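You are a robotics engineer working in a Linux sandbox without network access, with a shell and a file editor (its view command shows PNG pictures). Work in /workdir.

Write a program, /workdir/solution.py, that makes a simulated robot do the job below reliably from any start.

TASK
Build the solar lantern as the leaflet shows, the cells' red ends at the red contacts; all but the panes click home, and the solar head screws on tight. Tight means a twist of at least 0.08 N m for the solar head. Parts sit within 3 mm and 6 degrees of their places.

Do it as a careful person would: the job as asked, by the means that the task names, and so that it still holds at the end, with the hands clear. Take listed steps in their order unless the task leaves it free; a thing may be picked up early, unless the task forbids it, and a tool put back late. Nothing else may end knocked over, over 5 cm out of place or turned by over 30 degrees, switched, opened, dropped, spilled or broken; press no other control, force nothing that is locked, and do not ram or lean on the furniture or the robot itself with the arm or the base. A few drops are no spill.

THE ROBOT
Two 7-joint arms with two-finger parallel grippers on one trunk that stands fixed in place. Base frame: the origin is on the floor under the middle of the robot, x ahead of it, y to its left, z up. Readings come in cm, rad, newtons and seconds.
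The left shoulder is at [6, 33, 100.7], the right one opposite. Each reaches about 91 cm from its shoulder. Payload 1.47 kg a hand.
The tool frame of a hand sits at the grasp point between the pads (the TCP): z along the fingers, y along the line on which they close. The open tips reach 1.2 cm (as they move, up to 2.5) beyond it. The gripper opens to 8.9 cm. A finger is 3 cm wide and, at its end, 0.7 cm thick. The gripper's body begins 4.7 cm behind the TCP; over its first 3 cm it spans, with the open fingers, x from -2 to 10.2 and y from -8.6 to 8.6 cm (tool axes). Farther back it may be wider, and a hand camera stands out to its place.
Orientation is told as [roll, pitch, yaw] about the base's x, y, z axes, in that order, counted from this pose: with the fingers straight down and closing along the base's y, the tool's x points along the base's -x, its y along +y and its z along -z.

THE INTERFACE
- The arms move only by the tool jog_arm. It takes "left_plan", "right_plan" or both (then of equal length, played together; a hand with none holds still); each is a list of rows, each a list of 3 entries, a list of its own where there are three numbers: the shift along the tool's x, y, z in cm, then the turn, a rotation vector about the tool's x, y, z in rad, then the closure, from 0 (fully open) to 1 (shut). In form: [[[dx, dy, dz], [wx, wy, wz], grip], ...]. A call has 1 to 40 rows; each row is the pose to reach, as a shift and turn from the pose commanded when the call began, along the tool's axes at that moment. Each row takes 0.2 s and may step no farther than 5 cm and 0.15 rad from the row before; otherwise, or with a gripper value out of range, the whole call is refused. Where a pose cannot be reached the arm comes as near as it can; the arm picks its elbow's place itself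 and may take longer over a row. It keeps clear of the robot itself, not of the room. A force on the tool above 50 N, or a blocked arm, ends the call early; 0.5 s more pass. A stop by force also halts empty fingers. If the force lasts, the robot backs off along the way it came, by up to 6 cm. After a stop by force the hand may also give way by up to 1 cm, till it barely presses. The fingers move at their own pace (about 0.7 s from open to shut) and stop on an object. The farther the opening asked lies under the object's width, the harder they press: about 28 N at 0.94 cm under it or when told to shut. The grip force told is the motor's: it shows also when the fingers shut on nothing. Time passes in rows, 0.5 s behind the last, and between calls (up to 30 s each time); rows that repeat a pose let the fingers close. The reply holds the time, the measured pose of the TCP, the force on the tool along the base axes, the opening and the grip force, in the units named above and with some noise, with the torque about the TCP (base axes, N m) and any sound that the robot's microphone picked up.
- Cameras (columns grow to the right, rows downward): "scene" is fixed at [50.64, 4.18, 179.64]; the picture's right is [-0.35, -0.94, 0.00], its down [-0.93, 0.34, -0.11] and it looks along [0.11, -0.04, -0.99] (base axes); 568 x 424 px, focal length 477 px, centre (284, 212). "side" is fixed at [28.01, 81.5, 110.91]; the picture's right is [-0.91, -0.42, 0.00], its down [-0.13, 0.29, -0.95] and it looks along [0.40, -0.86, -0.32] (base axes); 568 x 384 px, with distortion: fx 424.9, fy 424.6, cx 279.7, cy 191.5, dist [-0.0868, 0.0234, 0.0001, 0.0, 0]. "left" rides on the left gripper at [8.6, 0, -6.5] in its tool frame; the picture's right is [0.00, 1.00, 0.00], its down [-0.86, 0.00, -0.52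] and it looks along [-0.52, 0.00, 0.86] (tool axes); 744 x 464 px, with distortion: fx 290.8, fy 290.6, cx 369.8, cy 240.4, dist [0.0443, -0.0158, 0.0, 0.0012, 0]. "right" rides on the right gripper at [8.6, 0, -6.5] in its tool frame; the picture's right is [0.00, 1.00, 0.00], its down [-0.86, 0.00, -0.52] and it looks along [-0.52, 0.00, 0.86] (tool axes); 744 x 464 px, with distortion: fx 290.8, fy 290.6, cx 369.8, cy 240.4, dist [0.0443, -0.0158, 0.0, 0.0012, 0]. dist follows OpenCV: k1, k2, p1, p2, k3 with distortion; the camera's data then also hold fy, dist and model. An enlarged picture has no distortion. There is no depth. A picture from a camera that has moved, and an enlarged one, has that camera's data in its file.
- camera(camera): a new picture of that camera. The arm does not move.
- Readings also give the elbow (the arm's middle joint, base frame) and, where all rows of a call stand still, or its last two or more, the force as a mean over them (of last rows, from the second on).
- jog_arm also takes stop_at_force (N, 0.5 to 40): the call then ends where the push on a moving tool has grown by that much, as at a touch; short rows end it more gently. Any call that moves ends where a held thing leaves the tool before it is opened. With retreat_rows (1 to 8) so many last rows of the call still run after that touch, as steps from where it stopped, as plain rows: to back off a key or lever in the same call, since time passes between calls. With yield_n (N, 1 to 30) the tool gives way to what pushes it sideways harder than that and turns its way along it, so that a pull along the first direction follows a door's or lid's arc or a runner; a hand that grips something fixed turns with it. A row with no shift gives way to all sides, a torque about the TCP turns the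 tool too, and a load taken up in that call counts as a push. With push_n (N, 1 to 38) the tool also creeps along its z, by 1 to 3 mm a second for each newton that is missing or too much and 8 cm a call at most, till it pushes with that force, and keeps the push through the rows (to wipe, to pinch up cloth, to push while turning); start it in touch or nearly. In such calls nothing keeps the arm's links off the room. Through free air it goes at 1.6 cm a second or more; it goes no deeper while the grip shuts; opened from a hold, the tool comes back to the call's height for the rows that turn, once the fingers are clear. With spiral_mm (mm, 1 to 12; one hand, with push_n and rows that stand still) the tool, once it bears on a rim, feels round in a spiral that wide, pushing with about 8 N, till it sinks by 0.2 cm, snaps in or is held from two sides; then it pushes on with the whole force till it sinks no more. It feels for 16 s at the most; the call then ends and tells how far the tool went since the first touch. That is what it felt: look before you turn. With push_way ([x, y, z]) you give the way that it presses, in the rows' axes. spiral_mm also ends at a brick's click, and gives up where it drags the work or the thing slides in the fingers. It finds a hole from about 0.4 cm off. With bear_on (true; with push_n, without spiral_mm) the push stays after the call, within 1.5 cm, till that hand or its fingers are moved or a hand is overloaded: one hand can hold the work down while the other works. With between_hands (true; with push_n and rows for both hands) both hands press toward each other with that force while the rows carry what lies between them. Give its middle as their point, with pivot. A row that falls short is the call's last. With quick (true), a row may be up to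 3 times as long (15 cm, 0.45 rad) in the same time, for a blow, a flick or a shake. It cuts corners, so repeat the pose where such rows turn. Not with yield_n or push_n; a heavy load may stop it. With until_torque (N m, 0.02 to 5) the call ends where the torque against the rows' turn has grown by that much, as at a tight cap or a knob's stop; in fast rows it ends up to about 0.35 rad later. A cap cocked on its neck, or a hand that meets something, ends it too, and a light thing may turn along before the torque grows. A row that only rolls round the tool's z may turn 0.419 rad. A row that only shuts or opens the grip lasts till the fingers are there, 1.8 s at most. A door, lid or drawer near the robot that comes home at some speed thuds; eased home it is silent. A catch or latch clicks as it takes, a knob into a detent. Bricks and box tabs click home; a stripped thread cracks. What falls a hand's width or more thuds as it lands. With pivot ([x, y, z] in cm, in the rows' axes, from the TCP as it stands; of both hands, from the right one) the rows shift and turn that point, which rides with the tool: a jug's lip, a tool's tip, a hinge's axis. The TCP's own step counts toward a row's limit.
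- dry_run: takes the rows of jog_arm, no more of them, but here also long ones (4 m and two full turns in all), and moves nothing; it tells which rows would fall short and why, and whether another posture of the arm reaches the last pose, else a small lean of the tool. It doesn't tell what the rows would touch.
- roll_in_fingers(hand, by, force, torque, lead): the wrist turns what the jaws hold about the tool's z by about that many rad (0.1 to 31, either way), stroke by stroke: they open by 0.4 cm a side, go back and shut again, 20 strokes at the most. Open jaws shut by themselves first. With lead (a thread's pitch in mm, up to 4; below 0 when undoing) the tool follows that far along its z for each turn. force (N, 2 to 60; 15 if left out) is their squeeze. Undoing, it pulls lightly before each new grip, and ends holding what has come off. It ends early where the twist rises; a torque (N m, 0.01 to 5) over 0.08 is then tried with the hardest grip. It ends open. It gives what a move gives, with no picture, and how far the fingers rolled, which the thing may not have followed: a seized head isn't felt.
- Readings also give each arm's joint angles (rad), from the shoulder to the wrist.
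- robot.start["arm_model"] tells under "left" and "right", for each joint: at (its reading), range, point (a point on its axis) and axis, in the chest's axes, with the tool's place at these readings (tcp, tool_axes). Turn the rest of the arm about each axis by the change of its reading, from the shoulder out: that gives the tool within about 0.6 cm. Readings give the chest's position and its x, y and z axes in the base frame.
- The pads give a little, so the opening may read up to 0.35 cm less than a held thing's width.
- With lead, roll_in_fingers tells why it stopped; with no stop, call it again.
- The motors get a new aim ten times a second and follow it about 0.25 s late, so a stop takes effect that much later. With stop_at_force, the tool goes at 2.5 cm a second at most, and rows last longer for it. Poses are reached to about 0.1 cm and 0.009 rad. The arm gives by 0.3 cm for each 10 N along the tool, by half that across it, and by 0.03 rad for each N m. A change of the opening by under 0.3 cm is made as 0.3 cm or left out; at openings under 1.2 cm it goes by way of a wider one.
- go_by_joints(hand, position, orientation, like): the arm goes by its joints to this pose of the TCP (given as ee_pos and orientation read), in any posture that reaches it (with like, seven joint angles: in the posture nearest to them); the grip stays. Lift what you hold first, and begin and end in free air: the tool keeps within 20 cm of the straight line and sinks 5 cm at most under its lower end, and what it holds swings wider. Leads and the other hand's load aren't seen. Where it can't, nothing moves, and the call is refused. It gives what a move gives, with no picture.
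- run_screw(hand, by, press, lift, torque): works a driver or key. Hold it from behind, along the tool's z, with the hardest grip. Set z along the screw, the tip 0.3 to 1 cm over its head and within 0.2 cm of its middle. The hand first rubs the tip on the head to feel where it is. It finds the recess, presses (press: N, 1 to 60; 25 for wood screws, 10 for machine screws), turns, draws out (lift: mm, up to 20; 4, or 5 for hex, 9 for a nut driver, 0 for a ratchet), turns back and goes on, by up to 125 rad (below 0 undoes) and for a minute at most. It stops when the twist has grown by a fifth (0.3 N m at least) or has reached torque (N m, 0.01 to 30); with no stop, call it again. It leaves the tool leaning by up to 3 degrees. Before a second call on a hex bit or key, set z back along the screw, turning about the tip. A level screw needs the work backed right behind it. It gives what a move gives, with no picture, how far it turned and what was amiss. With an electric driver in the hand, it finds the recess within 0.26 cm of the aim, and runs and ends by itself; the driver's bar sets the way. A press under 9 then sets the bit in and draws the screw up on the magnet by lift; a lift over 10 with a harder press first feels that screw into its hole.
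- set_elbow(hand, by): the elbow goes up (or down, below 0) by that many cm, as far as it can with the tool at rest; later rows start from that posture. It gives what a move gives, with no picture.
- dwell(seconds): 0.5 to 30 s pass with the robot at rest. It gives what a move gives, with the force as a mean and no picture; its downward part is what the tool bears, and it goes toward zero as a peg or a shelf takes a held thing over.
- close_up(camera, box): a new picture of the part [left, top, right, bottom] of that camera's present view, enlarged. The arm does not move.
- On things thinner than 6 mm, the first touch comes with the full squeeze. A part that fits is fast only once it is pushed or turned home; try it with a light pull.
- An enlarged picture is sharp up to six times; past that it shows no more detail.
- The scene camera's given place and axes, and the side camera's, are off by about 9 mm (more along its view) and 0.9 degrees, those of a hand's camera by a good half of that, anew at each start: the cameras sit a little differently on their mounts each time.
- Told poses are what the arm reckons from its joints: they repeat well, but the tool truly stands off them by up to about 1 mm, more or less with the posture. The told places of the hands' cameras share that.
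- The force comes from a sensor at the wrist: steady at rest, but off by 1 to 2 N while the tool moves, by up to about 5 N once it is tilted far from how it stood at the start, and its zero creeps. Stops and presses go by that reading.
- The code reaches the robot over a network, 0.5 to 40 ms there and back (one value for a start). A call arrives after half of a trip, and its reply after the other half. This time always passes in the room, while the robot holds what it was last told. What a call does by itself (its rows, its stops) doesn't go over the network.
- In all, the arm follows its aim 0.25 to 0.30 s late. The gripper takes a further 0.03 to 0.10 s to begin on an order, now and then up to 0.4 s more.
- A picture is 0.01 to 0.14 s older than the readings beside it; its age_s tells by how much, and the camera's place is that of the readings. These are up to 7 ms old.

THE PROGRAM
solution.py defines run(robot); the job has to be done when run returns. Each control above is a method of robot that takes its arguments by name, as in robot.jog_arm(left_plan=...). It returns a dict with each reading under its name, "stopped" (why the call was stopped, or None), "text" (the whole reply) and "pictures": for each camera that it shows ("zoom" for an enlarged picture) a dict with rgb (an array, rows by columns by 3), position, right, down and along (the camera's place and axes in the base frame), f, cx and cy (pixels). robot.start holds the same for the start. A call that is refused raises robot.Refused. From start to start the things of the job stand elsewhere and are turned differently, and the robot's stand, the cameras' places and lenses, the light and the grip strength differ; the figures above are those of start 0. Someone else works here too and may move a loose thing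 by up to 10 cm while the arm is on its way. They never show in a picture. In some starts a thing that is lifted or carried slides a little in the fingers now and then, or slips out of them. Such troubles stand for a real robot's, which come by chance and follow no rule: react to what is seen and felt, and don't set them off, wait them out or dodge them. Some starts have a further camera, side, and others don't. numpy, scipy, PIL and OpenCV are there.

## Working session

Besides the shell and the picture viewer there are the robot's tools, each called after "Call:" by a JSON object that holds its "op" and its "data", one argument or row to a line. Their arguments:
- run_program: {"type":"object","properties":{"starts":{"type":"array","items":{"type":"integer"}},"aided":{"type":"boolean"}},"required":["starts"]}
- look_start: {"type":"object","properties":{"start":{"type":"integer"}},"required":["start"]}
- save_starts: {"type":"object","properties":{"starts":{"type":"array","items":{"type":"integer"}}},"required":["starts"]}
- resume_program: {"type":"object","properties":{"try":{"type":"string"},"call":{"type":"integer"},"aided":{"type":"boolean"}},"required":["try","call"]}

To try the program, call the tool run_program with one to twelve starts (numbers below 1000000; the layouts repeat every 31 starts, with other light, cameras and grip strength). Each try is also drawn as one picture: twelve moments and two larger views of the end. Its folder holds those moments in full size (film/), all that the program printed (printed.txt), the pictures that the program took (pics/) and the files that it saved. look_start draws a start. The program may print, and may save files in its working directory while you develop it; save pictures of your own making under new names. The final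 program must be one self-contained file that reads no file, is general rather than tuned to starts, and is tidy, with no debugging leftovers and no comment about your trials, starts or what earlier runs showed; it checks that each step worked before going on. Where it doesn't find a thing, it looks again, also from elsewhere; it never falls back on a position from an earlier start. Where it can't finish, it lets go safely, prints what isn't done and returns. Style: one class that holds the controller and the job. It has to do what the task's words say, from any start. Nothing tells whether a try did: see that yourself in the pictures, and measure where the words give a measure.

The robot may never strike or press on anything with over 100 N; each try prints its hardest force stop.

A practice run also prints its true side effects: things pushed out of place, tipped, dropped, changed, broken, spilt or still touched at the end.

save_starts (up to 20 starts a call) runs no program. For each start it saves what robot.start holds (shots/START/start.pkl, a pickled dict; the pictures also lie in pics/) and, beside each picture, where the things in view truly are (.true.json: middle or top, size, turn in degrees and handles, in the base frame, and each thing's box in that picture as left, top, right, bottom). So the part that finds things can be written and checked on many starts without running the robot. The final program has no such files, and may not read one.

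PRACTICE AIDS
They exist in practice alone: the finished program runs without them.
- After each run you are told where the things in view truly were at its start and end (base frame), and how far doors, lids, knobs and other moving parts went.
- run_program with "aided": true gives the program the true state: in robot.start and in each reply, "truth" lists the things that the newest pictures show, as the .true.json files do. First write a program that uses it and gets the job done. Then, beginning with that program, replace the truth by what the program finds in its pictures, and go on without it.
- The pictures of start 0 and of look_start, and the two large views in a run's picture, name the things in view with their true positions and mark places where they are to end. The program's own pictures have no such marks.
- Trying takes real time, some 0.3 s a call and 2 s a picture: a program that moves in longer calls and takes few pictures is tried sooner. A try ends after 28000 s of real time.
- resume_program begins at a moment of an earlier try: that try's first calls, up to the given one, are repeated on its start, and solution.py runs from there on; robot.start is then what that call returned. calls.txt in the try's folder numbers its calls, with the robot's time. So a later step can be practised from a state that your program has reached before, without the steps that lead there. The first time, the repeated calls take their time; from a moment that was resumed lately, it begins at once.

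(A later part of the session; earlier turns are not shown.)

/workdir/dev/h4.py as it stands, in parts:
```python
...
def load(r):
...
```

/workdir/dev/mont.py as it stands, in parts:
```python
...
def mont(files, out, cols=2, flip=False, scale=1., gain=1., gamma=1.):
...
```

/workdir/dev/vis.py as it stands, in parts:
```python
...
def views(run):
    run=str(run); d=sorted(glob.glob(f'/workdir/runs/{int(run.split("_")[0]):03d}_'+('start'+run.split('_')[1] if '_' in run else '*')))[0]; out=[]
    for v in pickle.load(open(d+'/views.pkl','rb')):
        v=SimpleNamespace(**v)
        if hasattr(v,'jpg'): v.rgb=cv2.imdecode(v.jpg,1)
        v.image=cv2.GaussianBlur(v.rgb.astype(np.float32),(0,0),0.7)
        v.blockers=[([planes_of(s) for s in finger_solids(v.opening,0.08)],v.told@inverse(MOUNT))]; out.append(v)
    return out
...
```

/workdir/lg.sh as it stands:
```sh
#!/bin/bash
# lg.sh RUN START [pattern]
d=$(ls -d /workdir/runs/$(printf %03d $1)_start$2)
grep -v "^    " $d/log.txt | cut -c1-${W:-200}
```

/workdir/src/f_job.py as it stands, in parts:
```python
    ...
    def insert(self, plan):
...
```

```bash
cd /workdir && awk '/PICK pane right call 358/{p=1} p' runs/058_start4/log.txt | grep -v "^    \(cand\|any\)" | cut -c1-220 | head -24; awk '/PICK pane right call 404/{p=1} p' runs/058_start4/log.txt | grep -v "^    \(cand\|any\)" | cut -c1-220 | head -14; grep TABLE runs/058_start4/log.txt; cat src/b_models.py | sed -n 1,111p
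```

```text
PICK pane right call 358 [50.3  -8.7  74.14] -> [ 46.39 -18.61  74.18] cost 68.18
    359 718s jog_ r [ 56.17  -9.7  100.72] F [-0.4 -0.4  0.8] w 8.88 g 0.1 j3 -0.02  
    360 721s go_b r [ 50.98 -13.92  82.78] F [-0.1 -0.1  1.1] w 8.88 g 0.0 j3 -0.03  
    361 723s jog_ r [ 52.15 -13.47  79.43] F [ 0.  -0.1  1.2] w 8.88 g 0.1 j3 -0.03 {'stop_at_force': 8} 
      fit pane [81] [ 0.19  0.11  0.12 -0.    0.   -0.  ] 0.78
    363 724s jog_ r [ 52.39 -13.62  78.74] F [-0.2 -0.2  1. ] w 8.88 g 0.1 j3 -0.03  
    364 727s jog_ r [ 52.27 -13.55  75.6 ] F [-0.1 -0.1  1. ] w 8.88 g 0.0 j3 -0.03 {'stop_at_force': 5} 
    365 728s jog_ r [ 52.65 -13.45  76.57] F [-3.  -1.6 16.5] w 3.84 g 11.0 j3 -0.04  
    366 732s jog_ r [ 52.6  -13.7   76.69] F [0.  0.1 0.8] w 8.83 g 0.0 j3 -0.04  
  MISHAP 731.8 the pane is not between the pads
    367 733s jog_ r [ 52.45 -13.51  78.57] F [0.  0.  0.9] w 8.83 g 0.1 j3 -0.04  
  seek pane [50.48 -8.83 74.27]
    368 734s jog_ r [ 52.42 -13.5   82.79] F [-0.1 -0.1  0.6] w 8.83 g 0.0 j3 -0.04  
    369 736s go_b r [ 52.51 -18.79 100.78] F [-0.1 -0.2  0.9] w 8.83 g 0.1 j3 -0.11  
    371 741s go_b r [ 48.8   -9.84 100.72] F [ 0.  -0.3  0.6] w 8.83 g 0.1 j3 0.07  
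    373 744s go_b r [ 57.11 -11.54 100.74] F [-0.4 -0.1  0.9] w 8.83 g 0.0 j3 -0.06  
      fit pane rack [84] [-0.21  0.09  0.06 -0.   -0.   -0.14] 0.55
      cand pane [ 56.47 -17.59  74.16] 0.77 0.42
      cand pane [51.16 -3.85 74.17] 0.56 0.33
      cand pane [ 59.32 -26.27  74.18] 0.26 0.24
      cand pane [ 45.65 -16.32  74.17] 0.29 0.23
      any pane flat [ 54.63 -12.83  74.15] [-0.36  0.93 -0.  ] 0.76 0.86
      any pane flat [52.99 -8.6  74.16] [ 0.36 -0.93 -0.  ] 0.56 0.32
      any pane askew [ 54.63 -12.83  74.07] [-0.36  0.93  0.  ] 0.75 0.81
PICK pane right call 404 [ 46.39 -10.4   74.15] -> [55.71 -4.58 77.68] cost 20.82
    405 849s jog_ r [ 58.12 -11.44 100.75] F [-0.2 -0.5  0.7] w 8.88 g 0.0 j3 -0.02  
    406 852s go_b r [ 49.25 -19.12  82.76] F [-0.2 -0.4  1. ] w 8.88 g 0.1 j3 0.03  
    407 854s jog_ r [ 49.3  -19.11  79.46] F [-0.3 -0.3  1. ] w 8.88 g 0.1 j3 0.03 {'stop_at_force': 8} 
      fit pane [92] [-0.14 -0.12  0.08 -0.   -0.   -0.  ] 0.89
    409 855s jog_ r [ 49.12 -19.06  78.74] F [-0.4  0.1  0.9] w 8.88 g 0.1 j3 0.03  
    410 857s jog_ r [ 49.14 -19.03  75.57] F [-0.1 -0.2  0.9] w 8.88 g 0.0 j3 0.03 {'stop_at_force': 5} 
    411 859s jog_ r [ 49.77 -18.84  76.65] F [-1.  -0.7  7.1] w 0.0 g 21.7 j3 0.03  ['stopped in row 2 (right hand): the held thing left the tool; the commanded pose is now the measured one']
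    412 861s jog_ r [ 49.79 -18.84  76.66] F [-0.4 -0.7  0.4] w 8.88 g 0.2 j3 0.04  
  MISHAP 861.3 the pane is not between the pads
    413 863s jog_ r [ 49.72 -18.9   79.41] F [-0.3 -0.3  0.1] w 8.88 g 0.0 j3 0.04  
  seek pane [ 46.25 -10.3   74.23]
    414 864s jog_ r [ 49.71 -18.89  82.92] F [-0.3 -0.5  0.5] w 8.88 g 0.0 j3 0.04  
    415 868s go_b r [ 47.95 -20.33 100.77] F [ 0.  -0.1  0.7] w 8.88 g 0.0 j3 0.02  
    TABLE 0.15 74.01 [ 0.32 -0.19  0.34 -0.62 -0.3   0.28] [ 0.42 -0.17 -0.61 -0.59  0.9  -0.25] [65.86  5.05 74.01]


# ------------------------------------------------------------------ the parts

DECK = 3.6
UPRIGHT = np.eye(4)
LYING = turn(y=PI / 2)


def base_model():
    """The base: its foot on z = 0, the red contacts on +x."""
    solids = [block([(6.4, 6.4, 0), (6.4, 6.4, 0.78), (5.68, 5.68, 1.24)]), box(3.83, 3.83, 0, 1.6)]
    for k in range(4):
        solids += [carry(turn(z=k * PI / 2), wall) for wall in (box(0.885, 4.05, 0, DECK, 4.715), box(0.225, 5.6, 0, DECK, 5.375))]
    for side in (1, -1):
        solids.append(box(0.205, 3.83, 1.6, 3.27, side * 3.625))
        for bay in (1.6, -1.6):
            solids.append(box(0.36, 0.66, 1.6, 2.8, side * 2.98, bay))
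            solids += [box(0.19, 0.15, 1.6, 2.32, side * 2.1, bay + y) for y in (0.9, -0.9)]
    return wire_model(solids)


def post_model():
    """A tenon, and on it a core with four ribs that leave grooves for the panes."""
    solids = [block([(0.36, 0.36, 0), (0.5, 0.5, 0.25), (0.5, 0.5, 1.6)]),
              block([(0.4, 0.4, 1.6), (0.4, 0.4, 11.78), (0.28, 0.28, 12.1)])]
    solids += [block([(0.295, 0.295, 1.6), (0.295, 0.295, 11.77), (0.16, 0.16, 12.09)], x, y)
               for x in (0.505, -0.505) for y in (0.505, -0.505)]
    return wire_model(solids)


def pane_model():
    """Dark bars in a clear sheet."""
    bars = [box(3.68, 0.17, low, high) for low, high in ((0.3, 0.8), (4.95, 5.25), (9.4, 9.9))] + [box(0.15, 0.17, 0.8, 9.4)]
    return wire_model(bars, clear=[block([(3.84, 0.15, 0), (4.1, 0.15, 0.26), (4.1, 0.15, 9.94), (3.84, 0.15, 10.2)])])


def fixture_model(half_x, half_y, height, slots, slot_size):
    """A wooden block with slots in its top."""
    return wire_model([box(half_x, half_y, 0, height)], [closed(block([(*slot_size, height + 0.002)], *slot[:2, 3])) for slot in slots])


def pinch(z, width, ways, deep, tilt, y=0.0, first=0.0, cost=0.0, floor=0.25, drop=0.0, slide=0.0):
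    """A way to hold a part: the point between the pads and the part's width there.

    It can be taken in so many directions round its z, from the first on. The tips go deep past that point, but keep
    floor over the table. At the seat the tool may lean by tilt, and it lets go drop over it.
    A smooth part may sink between the pads by slide and still be held.
    """
    return SimpleNamespace(point=(0, y, z), width=width, angles=first + np.arange(ways) * 2 * PI / ways, deep=deep, tilt=tilt,
                           cost=cost, floor=floor, drop=drop, slide=slide)


def describe(name, model, colour, turns, marks=(), rests=(UPRIGHT,), slots=(), **handling):
    """A kind of thing.

    It looks the same after so many turns about its z (0: it is round). marks are a colour and the solid that has it;
    rests are the ways that it lies on a table, the usual one first. A fixture holds parts in its slots. A part has
    pinches; it waits lead over its seat, and bears snap over it before it clicks home.
    """
    return SimpleNamespace(name=name, model=model, colour=colour, turns=turns, rests=rests, slots=slots,
                           box=cuboid(*np.c_[model.corners.min(0), model.corners.max(0)]),
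                           marks=[(mark, planes_of(solid)) for mark, solid in marks], **handling)


BY_FACES = pinch(8.7, 0.34, 2, 1.4, 0.45, slide=2.4)
BY_EDGES = [pinch(z, 8.2, 2, 0.22, 1.6, first=PI / 2, cost=5, floor=-0.08, drop=4.0) for z in (1.0, 5.1, 9.2)]
BASE = describe('base', base_model(), 'dark', 4, [('other', box(3.8, 3.8, 0, 4))],
                pinches=[pinch(2.9, 1.77, 2, 1.0, 0.8, y) for y in (4.715, -4.715)])
CELL = describe('cell', wire_model([lathe([(0.65, -2.5), (0.7, -2.45), (0.7, 2.35), (0.65, 2.4)])], lines=[closed(lathe([(0.702, 1.2)]))]),
                'green', 0, [('red', box(1, 1, 1.2, 3))], [LYING], pinches=[pinch(0, 1.4, 2, 0.42, 0.1)], lead=2.8, snap=0.5)
COVER = describe('battery cover', wire_model([block([(3.65, 3.65, 0), (3.75, 3.75, 0.1), (3.75, 3.75, 0.3)]),
                                              lathe([(1.1, 0.3), (1.1, 1.75), (0.95, 1.9)])]), 'white', 4,
                 pinches=[pinch(1.2, 2.2, 16, 0.65, 0.3)], lead=1.4, snap=0.25)
CANDLE = describe('candle', wire_model([lathe([(1.7, 0), (1.7, 4.8), (1.5, 5.0)]), lathe([(0.19, 5.0), (0.55, 5.7), (0.1, 7.1)])]),
                  'white', 0, [('warm', box(1, 1, 5.05, 8))], [LYING, UPRIGHT],
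                  pinches=[pinch(3.0, 3.4, 32, 1.4, 0.85)] + [pinch(z, 3.4, 32, 0.7, 0.85, cost=3) for z in (1.2, 3.8)], lead=2.5, snap=1.0)
POST = describe('post', post_model(), 'dark', 4, rests=[LYING], lead=2.3, snap=0.7,
                pinches=[pinch(z, 1.6, 4, 1.2, 0.85, cost=10.6 - z) for z in (10.6, 8.0, 5.5, 3.0)] +
                [pinch(12.0, 1.6, 4, 0.5, 0.85, cost=8), pinch(0.3, 1.0, 4, 0.5, -1, cost=9)])
PANE = describe('pane', pane_model(), 'dark', 2, rests=[turn(x=PI / 2)], pinches=[BY_FACES, *BY_EDGES], lead=13.2, snap=0)
ROOF = describe('roof', wire_model([block([(6, 6, 0), (6, 6, 1.25), (2.3, 2.3, 3.8)]), lathe([(2, 3.8), (2, 5.83), (1.85, 6)])]),
                'dark', 4, pinches=[pinch(5.0, 4.0, 12, 0.9, 0.2)], lead=1.9, snap=0.6)
HEAD = describe('solar head', wire_model([lathe([(2.7, 0), (2.7, 2), (2.5, 2.2)])]), 'warm', 0, [('blue', lathe([(1.9, 1.5), (1.9, 3)]))],
                [UPRIGHT, LYING], pinches=[pinch(1.2, 5.4, 16, 0.85, 0.0)], lead=2.7, snap=0.9)
REST = describe('cell rest', wire_model([box(3.6, 4.2, 0, 0.8)]), 'warm', 2, [('any', box(2.8, 3.1, 0, 1))])
POST_SLOTS = [shift(x, 0, 0.6) for x in (-7.2, -2.4, 2.4, 7.2)]
PANE_SLOTS = [shift(0, y, 0.5) for y in (-6.6, -2.2, 2.2, 6.6)]
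HOLDER = describe('post holder', fixture_model(10, 2.8, 2.2, POST_SLOTS, (0.57, 0.57)), 'warm', 2, slots=POST_SLOTS, holds=POST)
RACK = describe('pane rack', fixture_model(5.45, 8.91, 2.57, PANE_SLOTS, (4.24, 0.22)), 'warm', 2, slots=PANE_SLOTS, holds=PANE)


def end_for_end(kind):
    """The move, in a thing's frame, that swaps its ends."""
    return shift(z=2 * kind.box[2, 3]) @ turn(x=PI)


def likenesses(kind, steps):
    """The moves, in a thing's frame, after which it looks the same; a round thing is turned in so many steps."""
    count, ends = kind.turns or steps, [UPRIGHT] + [end_for_end(kind)] * (kind is PANE)
    return [end @ turn(z=2 * PI * k / count) for end in ends for k in range(count)]


PASSED = {'cell': ('base', 'cell'), 'candle': ('battery cover',), 'solar head': ('roof',)}
STEPS = [(CELL, [shift(0, y, 2.3) @ LYING for y in (1.6, -1.6)]),
         (COVER, [shift(z=3.28)]),
         (CANDLE, [shift(z=3.58)]),
         (POST, [turn(z=k * PI / 2) @ shift(4.6, 4.6, 2.0) for k in range(4)]),
         (PANE, [turn(z=k * PI / 2) @ shift(0, 4.6, DECK) for k in range(4)]),
         (ROOF, [shift(z=13.1)]),
         (HEAD, [shift(z=17.9)])]
```

```bash
cd /workdir && awk '/PICK post right call 226/{p=1} p' runs/058_start1/log.txt | grep -v "^      \(cand\|any\)" | cut -c1-200 | head -14; echo; ./lg.sh 58 13 | grep -v align | awk '/fit_part post/{p=1} p' | head -48; cat dev/s9.py; cat dev/xlib.py | head -120
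```

```text
PICK post right call 226 [ 49.28 -13.61  78.13] -> [ 65.   -20.05  74.76] cost 46.74
    227 472s jog_ r [ 52.93  -5.16 100.7 ] F [ 0.1 -0.4  0.4] w 2.44 g 0.0 j3 -0.03  
    228 474s go_b r [ 49.29 -12.78  84.44] F [0.  0.  0.8] w 2.44 g 0.1 j3 0.05  
    229 475s jog_ r [ 49.22 -12.69  83.98] F [ 0.  -0.4  0.8] w 2.44 g 0.2 j3 0.05 {'stop_at_force': 8} 
      fit post [50] [ 0.07  0.02  0.08 -0.    0.01 -0.  ] 0.93
      fit post [50] [ 0.04  0.02  0.09 -0.    0.01 -0.  ] 0.77
    231 476s jog_ r [ 49.26 -12.6   83.27] F [ 0.  -0.4  0.5] w 2.44 g 0.0 j3 0.05  
    232 478s jog_ r [ 49.2  -12.61  80.12] F [-0.1 -0.4  0.7] w 2.44 g 0.1 j3 -0.01 {'stop_at_force': 5} 
    233 480s jog_ r [ 49.21 -12.6   80.12] F [-0.4  0.   0.4] w 1.6 g 27.9 j3 -0.01  
    234 481s jog_ r [ 49.21 -12.6   80.12] F [-0.3 -0.2  0.4] w 2.37 g 0.1 j3 -0.01  
  MISHAP 480.7 the post is not between the pads
    235 482s jog_ r [ 49.21 -12.6   83.12] F [ 0.2 -0.7  0.2] w 2.37 g 0.0 j3 0.0  
  seek post [ 49.24 -13.53  78.25]
    236 483s jog_ r [ 50.6  -11.93  86.97] F [ 0.  -0.4  0.1] w 2.37 g 0.0 j3 0.01  

STEP 150 fit_part post
PICK post right call 150 [ 53.81 -21.24  74.59] -> [ 62.53 -10.58  75.86] cost 0.88
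  touch post [ 0.04 -0.    0.17]
  press 20 [ 62.68 -10.62  87.96] heard: snap
STEP 170 fit_part post
PICK post right call 170 [ 55.24 -25.82  74.59] -> [62.32 -1.37 75.94] cost 0.94
  MISHAP INJECT ('post', 1) 0.57 [59.3  -7.14 98.98] call 182
  MISHAP 346.7 dropped
  seek post [59.26 -7.12 73.97]
  seek found [ 59.66 -14.12  74.77] [-0.18 -0.98  0.  ]  ('corner post', array([ 59.5, -14.8,  77. ]))
PICK post right call 190 [60.76 -8.17 74.77] -> [67.28 36.28 74.77] cost 31.84
PICK post left call 207 [67.27 36.4  74.85] -> [62.32 -1.37 75.94] cost 8.76
  touch post [-0.03 -0.07  0.36]
  press 20 [62.3   0.92 87.83] 
  press 30 [62.41  0.61 87.73] 
  press 36 [62.52  0.66 86.75] 
  touch post [ 0.01 -0.11 -0.14]
  press 20 [62.39  0.96 86.77] 
  press 30 [62.61  0.92 86.71] 
  press 36 [62.66  0.84 85.86] 
  touch post [-0.    0.02 -0.22]
  press 20 [62.49  1.04 85.88] 
  press 30 [62.63  0.94 85.8 ] 
  press 36 [62.76  0.87 85.52] 
  touch post [-0.01 -0.03 -0.12]
  press 20 [62.44  1.02 85.55] 
  press 30 [62.58  0.74 85.49] 
  press 36 [62.71  0.83 84.81] 
  MISHAP 487.9 the post does not go in
PICK post left call 263 [62.29 -1.43 78.63] -> [62.31 -1.39 75.85] cost 4.21
  touch post [-0.02 -0.07 -0.14]
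  press 20 [62.42  0.96 84.89] 
  press 30 [62.67  0.92 84.79] 
  press 36 [62.87  0.8  83.76] 
  touch post [ 0.02 -0.06 -0.26]
  press 20 [62.37  1.   83.95] 
  press 30 [62.58  1.01 83.77] 
  press 36 [62.81  0.87 82.88] 
  touch post [ 0.02 -0.05 -0.15]
  press 20 [62.41  0.96 83.91] 
  press 30 [62.72  0.9  82.88] 
  press 36 [62.91  0.81 81.96] 
  touch post [ 0.01  0.07 -0.25]
  press 20 [62.45  1.06 83.65] 
  press 30 [62.76  0.99 81.99] 
  press 36 [63.02  0.88 81.39] 
  MISHAP 575.6 the post does not go in
PICK post left call 307 [62.83 -1.61 78.75] -> [62.46 -1.48 75.88] cost 4.25
RES=[('048_start0', 0, 174, 309.9), ('048_start9', 1, 268, 467.5), ('048_start26', 0, 268, 453.9), ('048_start18', 0, 224, 403.5), ('047_start212', 0, 293, 542.3), ('048_start12', 2, 282, 537.6)]
def job(s):
    run,k,n,_=min(RES,key=lambda r:abs(r[3]-s.robot.start['clock']))
    c=pickle.load(open(f'/workdir/runs/{run}/cases.pkl','rb'))[k]
    s.restore(run,n,c['state']); t=s.things[c['thing']]
    s.seek(t); kind=t.kind; seats=[ss for kd,ss in STEPS if kd is kind][0]
    if FORCE: s.wipe_out(t); s.recover(1)
    for _ in range(len(seats) - sum(o.kind is kind for o in s.lantern())): s.persist(s.fit_part,kind,seats)
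    s.withdraw(); print('done')
FORCE=False

import pickle, time, traceback, io
np.set_printoptions(precision=2, suppress=True, linewidth=220)
LOG = io.StringIO()
def log(*a): print(*[round(float(x), 2) if isinstance(x, (float, np.floating)) else x for x in a], file=LOG)
_refit = refit
def refit(views, model, pose, frame, spread, blockers=()):
    p, q = _refit(views, model, pose, frame, spread, blockers)
    if X.who:
        log('      fit', X.who, [v.n for v in views], six_of(inverse(frame) @ p @ inverse(pose) @ frame), q)
        for v in views: FITS.append((v.n, X.who, p, q))
    return p, q
FITS = []
STATES = {}
CASES = []
import copy
KINDS = {k.name: k for k in (BASE, CELL, COVER, CANDLE, POST, PANE, ROOF, HEAD, REST, HOLDER, RACK)}
class X(LanternBuilder):
    who = None
    def __init__(s, robot):
        super().__init__(robot); s.truth = robot.start.get('truth'); s.views = []; s.n = 0
    def call(s, control, **a):
        s.n += 1
        r = super().call(control, **a)
        if r.get('truth'): s.truth = r['truth']
        if control != 'close_up':
            h = a.get('hand') or ('left' if 'left_plan' in a else 'right')
            extra = [l.replace('the force on the tool changed by as much as was asked; the commanded pose now lies on the row\'s line, as far along as the tool got','touch')[:300] for l in r['text'].splitlines() if not l.startswith(('clock', 'left_', 'right_', 'chest', 'left joints', 'right joints'))]
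            log('   ', s.n, f"{r['clock']:.0f}s", control[:4], h[0], np.array(r[h + '_ee_pos']), 'F', np.array(r[h + '_ft_force']).round(1), 'w', r[h + '_grip_width'], 'g', r[h + '_grasp_force'], 'j3', r[h + '_joint angles'][2], {k: v for k, v in a.items() if 'plan' not in k and k not in ('position', 'like', 'orientation', 'hand', 'push_way')} or '', extra or '')
        else: s.rgb = r['pictures']['zoom']['rgb']; s.n < 12 and log('zoomtext', r['text'][:200].replace('\n', '|'))
        return r
    def look(s, hand, pts=None, margin=1.):
        v = super().look(hand, pts, margin); v.n = len(s.views)
        s.views.append(dict(tag=f'c{s.n}', hand=hand, told=v.told, pose=v.pose, focal=v.focal, centre=v.centre, jpg=cv2.imencode('.jpg', s.rgb, [1, 96])[1], opening=s.opening(hand), truth=s.truth, things=s.world()['things']))
        return v
    def note(s, *a): log(' ', *a)
    def world(s): return dict(room=s.room, front=s.front, things=[(t.kind.name, t.pose, next((k for k, o in enumerate(s.things) if o is t.home and t.stowed), None)) for t in s.things])
    def fit(s, view, thing, *a, **k): X.who = thing.kind.name; return super().fit(view, thing, *a, **k)
    def find(s, *a, **k): X.who = None; return super().find(*a, **k)
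    def seek(s, t):
        log('  seek', t.kind.name, t.pose[:3, 3]); super().seek(t); c = (t.pose @ t.kind.box)[:3, 3]
        near = min(s.truth or [], key=lambda o: np.linalg.norm(c - o['centre']), default=None)
        log('  seek found', c, t.pose[:3, 2], 'stowed' * t.stowed, near and (near['name'], np.array(near['centre'])))
    def recognise(s, views, t, point):
        X.who = None; CASES.append(dict(ids=[v.n for v in views], thing=s.things.index(t), point=point, state=s.state(), truth=s.truth)); return super().recognise(views, t, point)
    def confirm_load(s, *a, **k): X.who = s.load.kind.name; return super().confirm_load(*a, **k)
    def survey(s):
        super().survey(); pickle.dump(s.world(), open('world.pkl', 'wb'))
        log('SURVEY', s.table, *[six_of(e) * [1, 1, 1, 100, 100, 100] for e in s.mount_error.values()], [(t.kind.name, t.pose[:2, 3]) for t in s.things if not t.stowed])
    def pick(s, plan):
        log('PICK', plan.thing.kind.name, plan.hand, 'call', s.n, plan.thing.pose[:3, 3], '->', plan.target[:3, 3], 'cost', plan.cost); return super().pick(plan)
    def persist(s, action, *a):
        STATES[s.n] = s.state(); log('STEP', s.n, action.__name__, a[0].name if a else ''); return super().persist(action, *a)
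    def state(s):
        ix = lambda t: None if t is None else s.things.index(t)
        return copy.deepcopy(dict(things=[(t.kind.name, t.pose, ix(t.home), t.stowed, t.seat, t.aim) for t in s.things], **{k: getattr(s, k) for k in ('closure', 'mount_error', 'pad_offsets', 'table', 'front', 'room', 'unknown', 'active', 'sights')}))
    def restore(s, run, n, S=None):
        S = dict(S or pickle.load(open(f'/workdir/runs/{run}/states.pkl', 'rb'))[n]); T = S.pop('things'); vars(s).update(S)
        s.things = [Thing(KINDS[k], p, None, st, seat=se, aim=a) for k, p, h, st, se, a in T]
        for t, r in zip(s.things, T): t.home = None if r[2] is None else s.things[r[2]]
        s.base = s.things[0]; s.n = n
        import json
        s.robot.start['pictures'] = {h: dict(json.load(open(f'/workdir/runs/{run}/pics/000_{h}.json')), rgb=np.zeros((464, 744, 3))) for h in HANDS}
    def dump(s):
        pickle.dump(STATES, open('states.pkl', 'wb')); pickle.dump(CASES, open('cases.pkl', 'wb'))
        pickle.dump(s.views, open('views.pkl', 'wb')); pickle.dump(FITS, open('fits.pkl', 'wb')); open('log.txt', 'w').write(LOG.getvalue())
def run(robot):
    s = X(robot)
    try: job(s)
    except Exception as e: log(traceback.format_exc()); print('EXC', repr(e)[:150])
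    finally: s.dump()
```

```bash
cd /workdir && awk '/PICK post right call 190/{p=1} p' runs/058_start13/log.txt | grep -v "^      \(cand\|any\)" | cut -c1-170 | head -64; ls runs/058_start13/pics | sed -n '60,90p' | tr '\n' ' '; cat mont.py
```

```text
PICK post right call 190 [60.76 -8.17 74.77] -> [67.28 36.28 74.77] cost 31.84
    191 374s jog_ r [ 63.99  -4.85 100.77] F [-0.1  0.2 -0.3] w 2.28 g 0.1 j3 -0.0  
    192 378s go_b r [ 58.76 -18.82  89.44] F [ 0.3  0.6 -0.5] w 2.28 g 0.0 j3 0.02  
    193 382s jog_ r [ 58.85 -18.8   81.23] F [ 0.3  0.8 -0.4] w 2.24 g 0.0 j3 0.02 {'stop_at_force': 8} 
      fit post [41] [-0.88  0.18 -0.03  0.06 -0.05 -0.05] 0.63
      fit post [41] [-0.03 -0.02  0.   -0.01 -0.03 -0.03] 0.38
    195 383s jog_ r [ 58.75 -17.76  80.6 ] F [ 0.2  0.4 -0.6] w 2.28 g 0.2 j3 0.02  
    196 385s jog_ r [ 58.73 -17.79  77.43] F [ 0.2  0.8 -0.3] w 2.24 g 0.1 j3 0.06 {'stop_at_force': 5} 
    197 387s jog_ r [ 58.73 -17.8   77.43] F [ 0.3  0.7 -0.4] w 1.64 g 27.8 j3 0.06  
    198 388s jog_ r [ 58.74 -17.83  81.47] F [ 0.1  0.9 -0.8] w 1.64 g 27.9 j3 0.02  
    199 390s jog_ r [ 51.88 -19.77  90.21] F [ 0.2  0.5 -0.6] w 1.6 g 27.6 j3 -0.01  
    200 397s jog_ r [57.44 26.05 89.76] F [-0.2  0.3 -0.5] w 1.6 g 27.7 j3 -0.12  
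    201 401s jog_ r [59.62 28.56 81.22] F [ 0.   0.6 -0.3] w 1.6 g 28.3 j3 -0.11 {'stop_at_force': 8} 
      fit post [42] [-0.1  -0.13  0.02 -0.   -0.    0.  ] 0.33
      fit post [42] [ 0.66 -0.12 -0.29 -0.   -0.15  0.  ] 0.29
      fit post [42] [-0.69  0.05 -0.52 -0.01  0.1   0.03] 0.3
    203 403s jog_ r [59.71 28.54 78.84] F [ 0.   0.8 -0.3] w 1.6 g 27.8 j3 -0.1 {'stop_at_force': 5} 
    204 406s jog_ r [59.76 28.56 77.44] F [0.2 0.7 0.5] w 1.6 g 27.5 j3 -0.1 {'stop_at_force': 3} ['stopped in row 11 (right hand): touch']
    205 407s jog_ r [59.76 28.56 77.44] F [ 0.2  0.7 -0.3] w 2.2 g 0.0 j3 -0.1  
    206 408s jog_ r [59.76 28.56 81.42] F [ 0.   0.6 -0.2] w 2.2 g 0.0 j3 -0.1  
      fit post [43] [-0.08 -0.03  0.08 -0.   -0.    0.01] 0.85
      fit post [43] [ 0.08 -0.03  0.05  0.   -0.    0.01] 0.7
PICK post left call 207 [67.27 36.4  74.85] -> [62.32 -1.37 75.94] cost 8.76
    208 410s jog_ l [ 37.    44.98 112.99] F [ 0.1 -0.1  0.6] w 3.04 g 0.1 j3 -0.0  
    209 411s jog_ r [59.8  28.5  84.44] F [ 0.1  0.4 -0.3] w 2.2 g 0.1 j3 -0.1  
    210 414s go_b r [ 37.   -34.03 113.02] F [-0.1  0.4 -0.2] w 2.2 g 0.0 j3 -0.0  
    211 418s go_b l [59.2  28.09 84.35] F [0.  0.3 0.4] w 3.04 g 0.1 j3 0.02  
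    212 419s jog_ l [59.19 28.21 81.2 ] F [0.  0.  0.3] w 3.04 g 0.2 j3 0.0 {'stop_at_force': 8} 
      fit post [44] [ 0.01  0.07  0.03 -0.    0.02  0.  ] 0.83
      fit post [44] [-0.03  0.07  0.01 -0.   -0.01  0.  ] 0.68
    214 421s jog_ l [59.19 28.05 80.23] F [0.3 0.3 0.4] w 3.04 g 0.1 j3 0.0  
    215 423s jog_ l [59.26 28.12 77.09] F [0.4 0.6 0.4] w 3.04 g 0.0 j3 -0.01 {'stop_at_force': 5} 
    216 424s jog_ l [59.26 28.12 77.08] F [0.1 0.5 0.1] w 1.6 g 28.0 j3 -0.01  
    217 426s jog_ l [59.21 28.15 81.1 ] F [ 0.1  0.4 -0.3] w 1.6 g 28.6 j3 0.0  
    218 428s jog_ l [54.41 28.53 87.04] F [ 0.   0.3 -0.1] w 1.6 g 27.9 j3 0.02  
    219 434s jog_ l [62.27  1.06 95.5 ] F [0.2 0.  0.2] w 1.6 g 27.9 j3 0.45  
    220 437s jog_ l [62.32  0.97 89.69] F [ 0.2 -0.1  0.3] w 1.6 g 27.6 j3 0.45 {'stop_at_force': 8} 
      fit base [45] [-0.07  0.03 -0.09  0.01 -0.    0.  ] 0.88
      fit post [45] [ 0.07  0.02  0.06 -0.    0.    0.  ] 0.78
      fit post [45] [-0.13  0.01  0.35  0.    0.03  0.  ] 0.84
      fit post [45] [-0.01  0.01 -1.27  0.    0.    0.  ] 0.83
  align post [ 0.    0.11 -0.04 -0.   -0.   -0.  ]
    222 440s jog_ l [62.23  0.9  89.71] F [ 0.3 -0.2  0.2] w 1.6 g 28.1 j3 0.45  
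      fit base [46] [ 0.01  0.   -0.   -0.   -0.    0.  ] 0.88
      fit post [46] [ 0.02 -0.01  0.11 -0.   -0.    0.  ] 0.78
      fit post [46] [-0.29 -0.01  0.34  0.    0.05  0.  ] 0.79
      fit post [46] [ 0.74 -0.   -0.84  0.   -0.04  0.  ] 0.69
  align post [ 0.16  0.06 -0.08  0.    0.   -0.  ]
    224 442s jog_ l [62.18  1.13 89.8 ] F [ 0.  -0.2  0.3] w 1.6 g 27.8 j3 0.45  
      fit base [47] [ 0.02 -0.02  0.02 -0.   -0.    0.  ] 0.89
      fit post [47] [-0.05 -0.    0.05 -0.   -0.    0.  ] 0.82
      fit post [47] [-0.15 -0.    0.14 -0.    0.01  0.  ] 0.84
      fit post [47] [ 0.26  0.   -1.49  0.   -0.05 -0.  ] 0.78
  align post [-0.01 -0.01 -0.01  0.    0.   -0.  ]
    226 446s jog_ l [62.16  1.07 87.87] F [ 0.  -0.1  1. ] w 1.6 g 27.8 j3 0.45 {'stop_at_force': 4} ['stopped in row 10 (left hand): touch']
  touch post [-0.03 -0.07  0.36]
    227 448s jog_ l [62.3   0.92 87.83] F [-3.9  1.4 19.7] w 1.6 g 28.0 j3 0.46 {'push_n': 20} 
  press 20 [62.3   0.92 87.83] 
    228 450s jog_ l [62.41  0.61 87.73] F [-4.1 -0.1 28.5] w 1.64 g 27.9 j3 0.47 {'push_n': 30} 
  press 30 [62.41  0.61 87.73] 
    229 452s jog_ l [62.52  0.66 86.75] F [-3.7 -0.3 30.1] w 1.6 g 27.6 j3 0.47 {'push_n': 36} 
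  press 36 [62.52  0.66 86.75] 
    230 453s jog_ l [62.2   1.06 87.47] F [ 0.3 -0.2  0.3] w 1.6 g 27.8 j3 0.44  
      fit base [48] [ 0.    0.03  0.01 -0.    0.   -0.  ] 0.87
141_zoom.png 150_zoom.json 150_zoom.png 152_zoom.json 152_zoom.png 157_zoom.json 157_zoom.png 164_zoom.json 164_zoom.png 173_zoom.json 173_zoom.png 179_zoom.json 179_zoom.png 184_zoom.json 184_zoom.png 193_zoom.json 193_zoom.png 195_zoom.json 195_zoom.png 201_zoom.json 201_zoom.png 206_zoom.json 206_zoom.png 215_zoom.json 215_zoom.png 218_zoom.json 218_zoom.png 220_zoom.json 220_zoom.png 223_zoom.json 223_zoom.png import sys, cv2, numpy as np
def mont(files, out, cols=2, flip=False, scale=1., gain=1., gamma=1.):
    ims=[]
    for f in files:
        im=cv2.imread(f) if isinstance(f,str) else f
        if flip: im=im[::-1,::-1].copy()
        if gamma!=1 or gain!=1: im=np.clip(255*(im/255.*gain)**gamma,0,255).astype(np.uint8)
        im=cv2.resize(im,(int(744*scale),int(464*scale)),interpolation=cv2.INTER_AREA if scale<1 else cv2.INTER_CUBIC)
        if isinstance(f,str): cv2.putText(im,f.split('/')[-1][:-4],(4,16),0,0.5,(0,255,255),1)
        ims.append(im)
    while len(ims)%cols: ims.append(np.zeros_like(ims[0]))
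    cv2.imwrite(out,np.vstack([np.hstack(ims[i:i+cols]) for i in range(0,len(ims),cols)]))
if __name__=='__main__':
    import argparse, glob
    a=argparse.ArgumentParser(); a.add_argument('run'); a.add_argument('ids',nargs='+'); a.add_argument('-c',type=int,default=2); a.add_argument('-f',action='store_true'); a.add_argument('-s',type=float,default=1); a.add_argument('-g',type=float,default=1); a.add_argument('-o',default='view/m.png')
    a=a.parse_args()
    d=sorted(glob.glob(f'runs/{int(a.run):03d}_*'))[0]
    mont([sorted(glob.glob(f'{d}/pics/{int(i):03d}_*.png'))[0] for i in a.ids],a.o,a.c,a.f,a.s,gamma=a.g)
```

```bash
cd /workdir && python3 -c "
from mont import mont
d='runs/058_start13/pics/'
import glob
fs=sorted(glob.glob(d+'*_zoom.png'))
k=[i for i,f in enumerate(fs) if '/195_' in f][0]
mont(fs[k-1:k+7],'view/m.png',cols=2,scale=0.8,gamma=0.7)
print(fs[k-1:k+7])"
```

```text
['runs/058_start13/pics/193_zoom.png', 'runs/058_start13/pics/195_zoom.png', 'runs/058_start13/pics/201_zoom.png', 'runs/058_start13/pics/206_zoom.png', 'runs/058_start13/pics/215_zoom.png', 'runs/058_start13/pics/218_zoom.png', 'runs/058_start13/pics/220_zoom.png', 'runs/058_start13/pics/223_zoom.png']
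```

View /workdir/view/m.png

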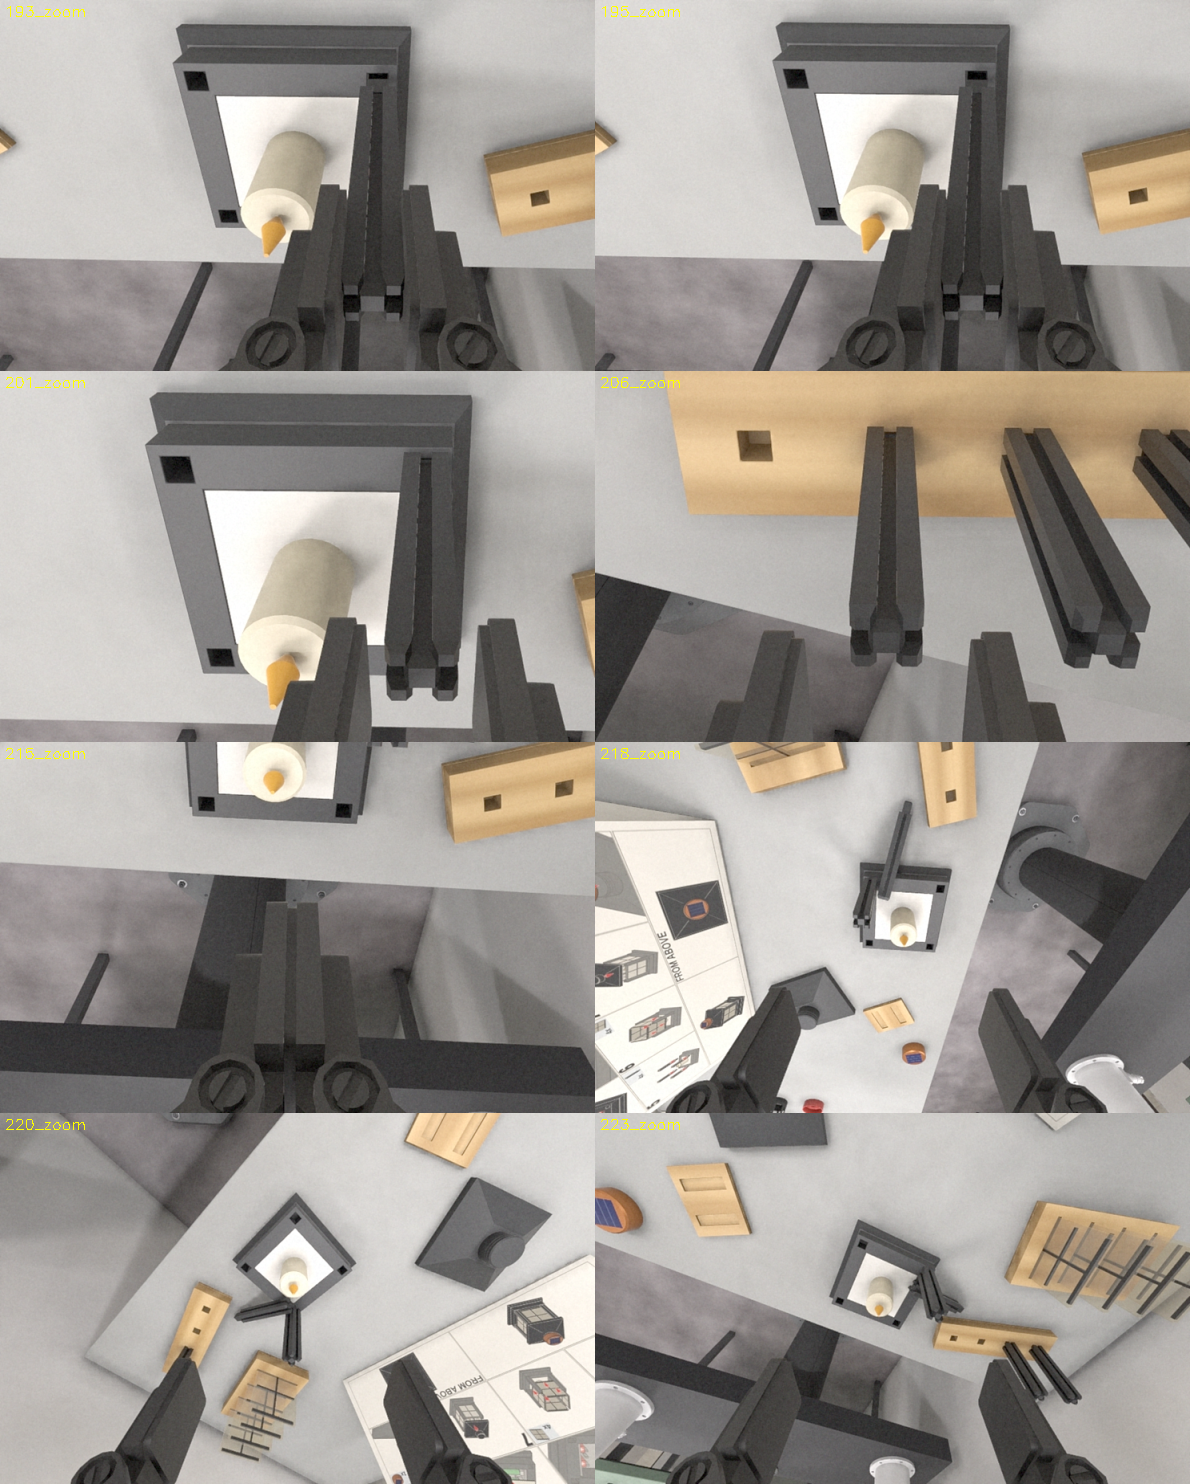

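```bash
cd /workdir && cat > dev/vw.py <<'E'
import sys,pickle,cv2,glob
sys.path.insert(0,'.')
from mont import mont
r,s=sys.argv[1].split('_')
V=pickle.load(open(f'runs/{int(r):03d}_start{s}/views.pkl','rb'))
ims=[]
for i in sys.argv[2:]:
    im=cv2.imdecode(V[int(i)]['jpg'],1)[:,:,::-1].copy(); cv2.putText(im,f"{i} {V[int(i)]['tag']}",(4,16),0,0.5,(0,255,255),1); ims.append(im)
mont(ims,'view/m.png',cols=2,scale=0.8,gamma=0.7)
E
python3 dev/vw.py 58_13 43 44 47 48
```

```text
(no output)
```

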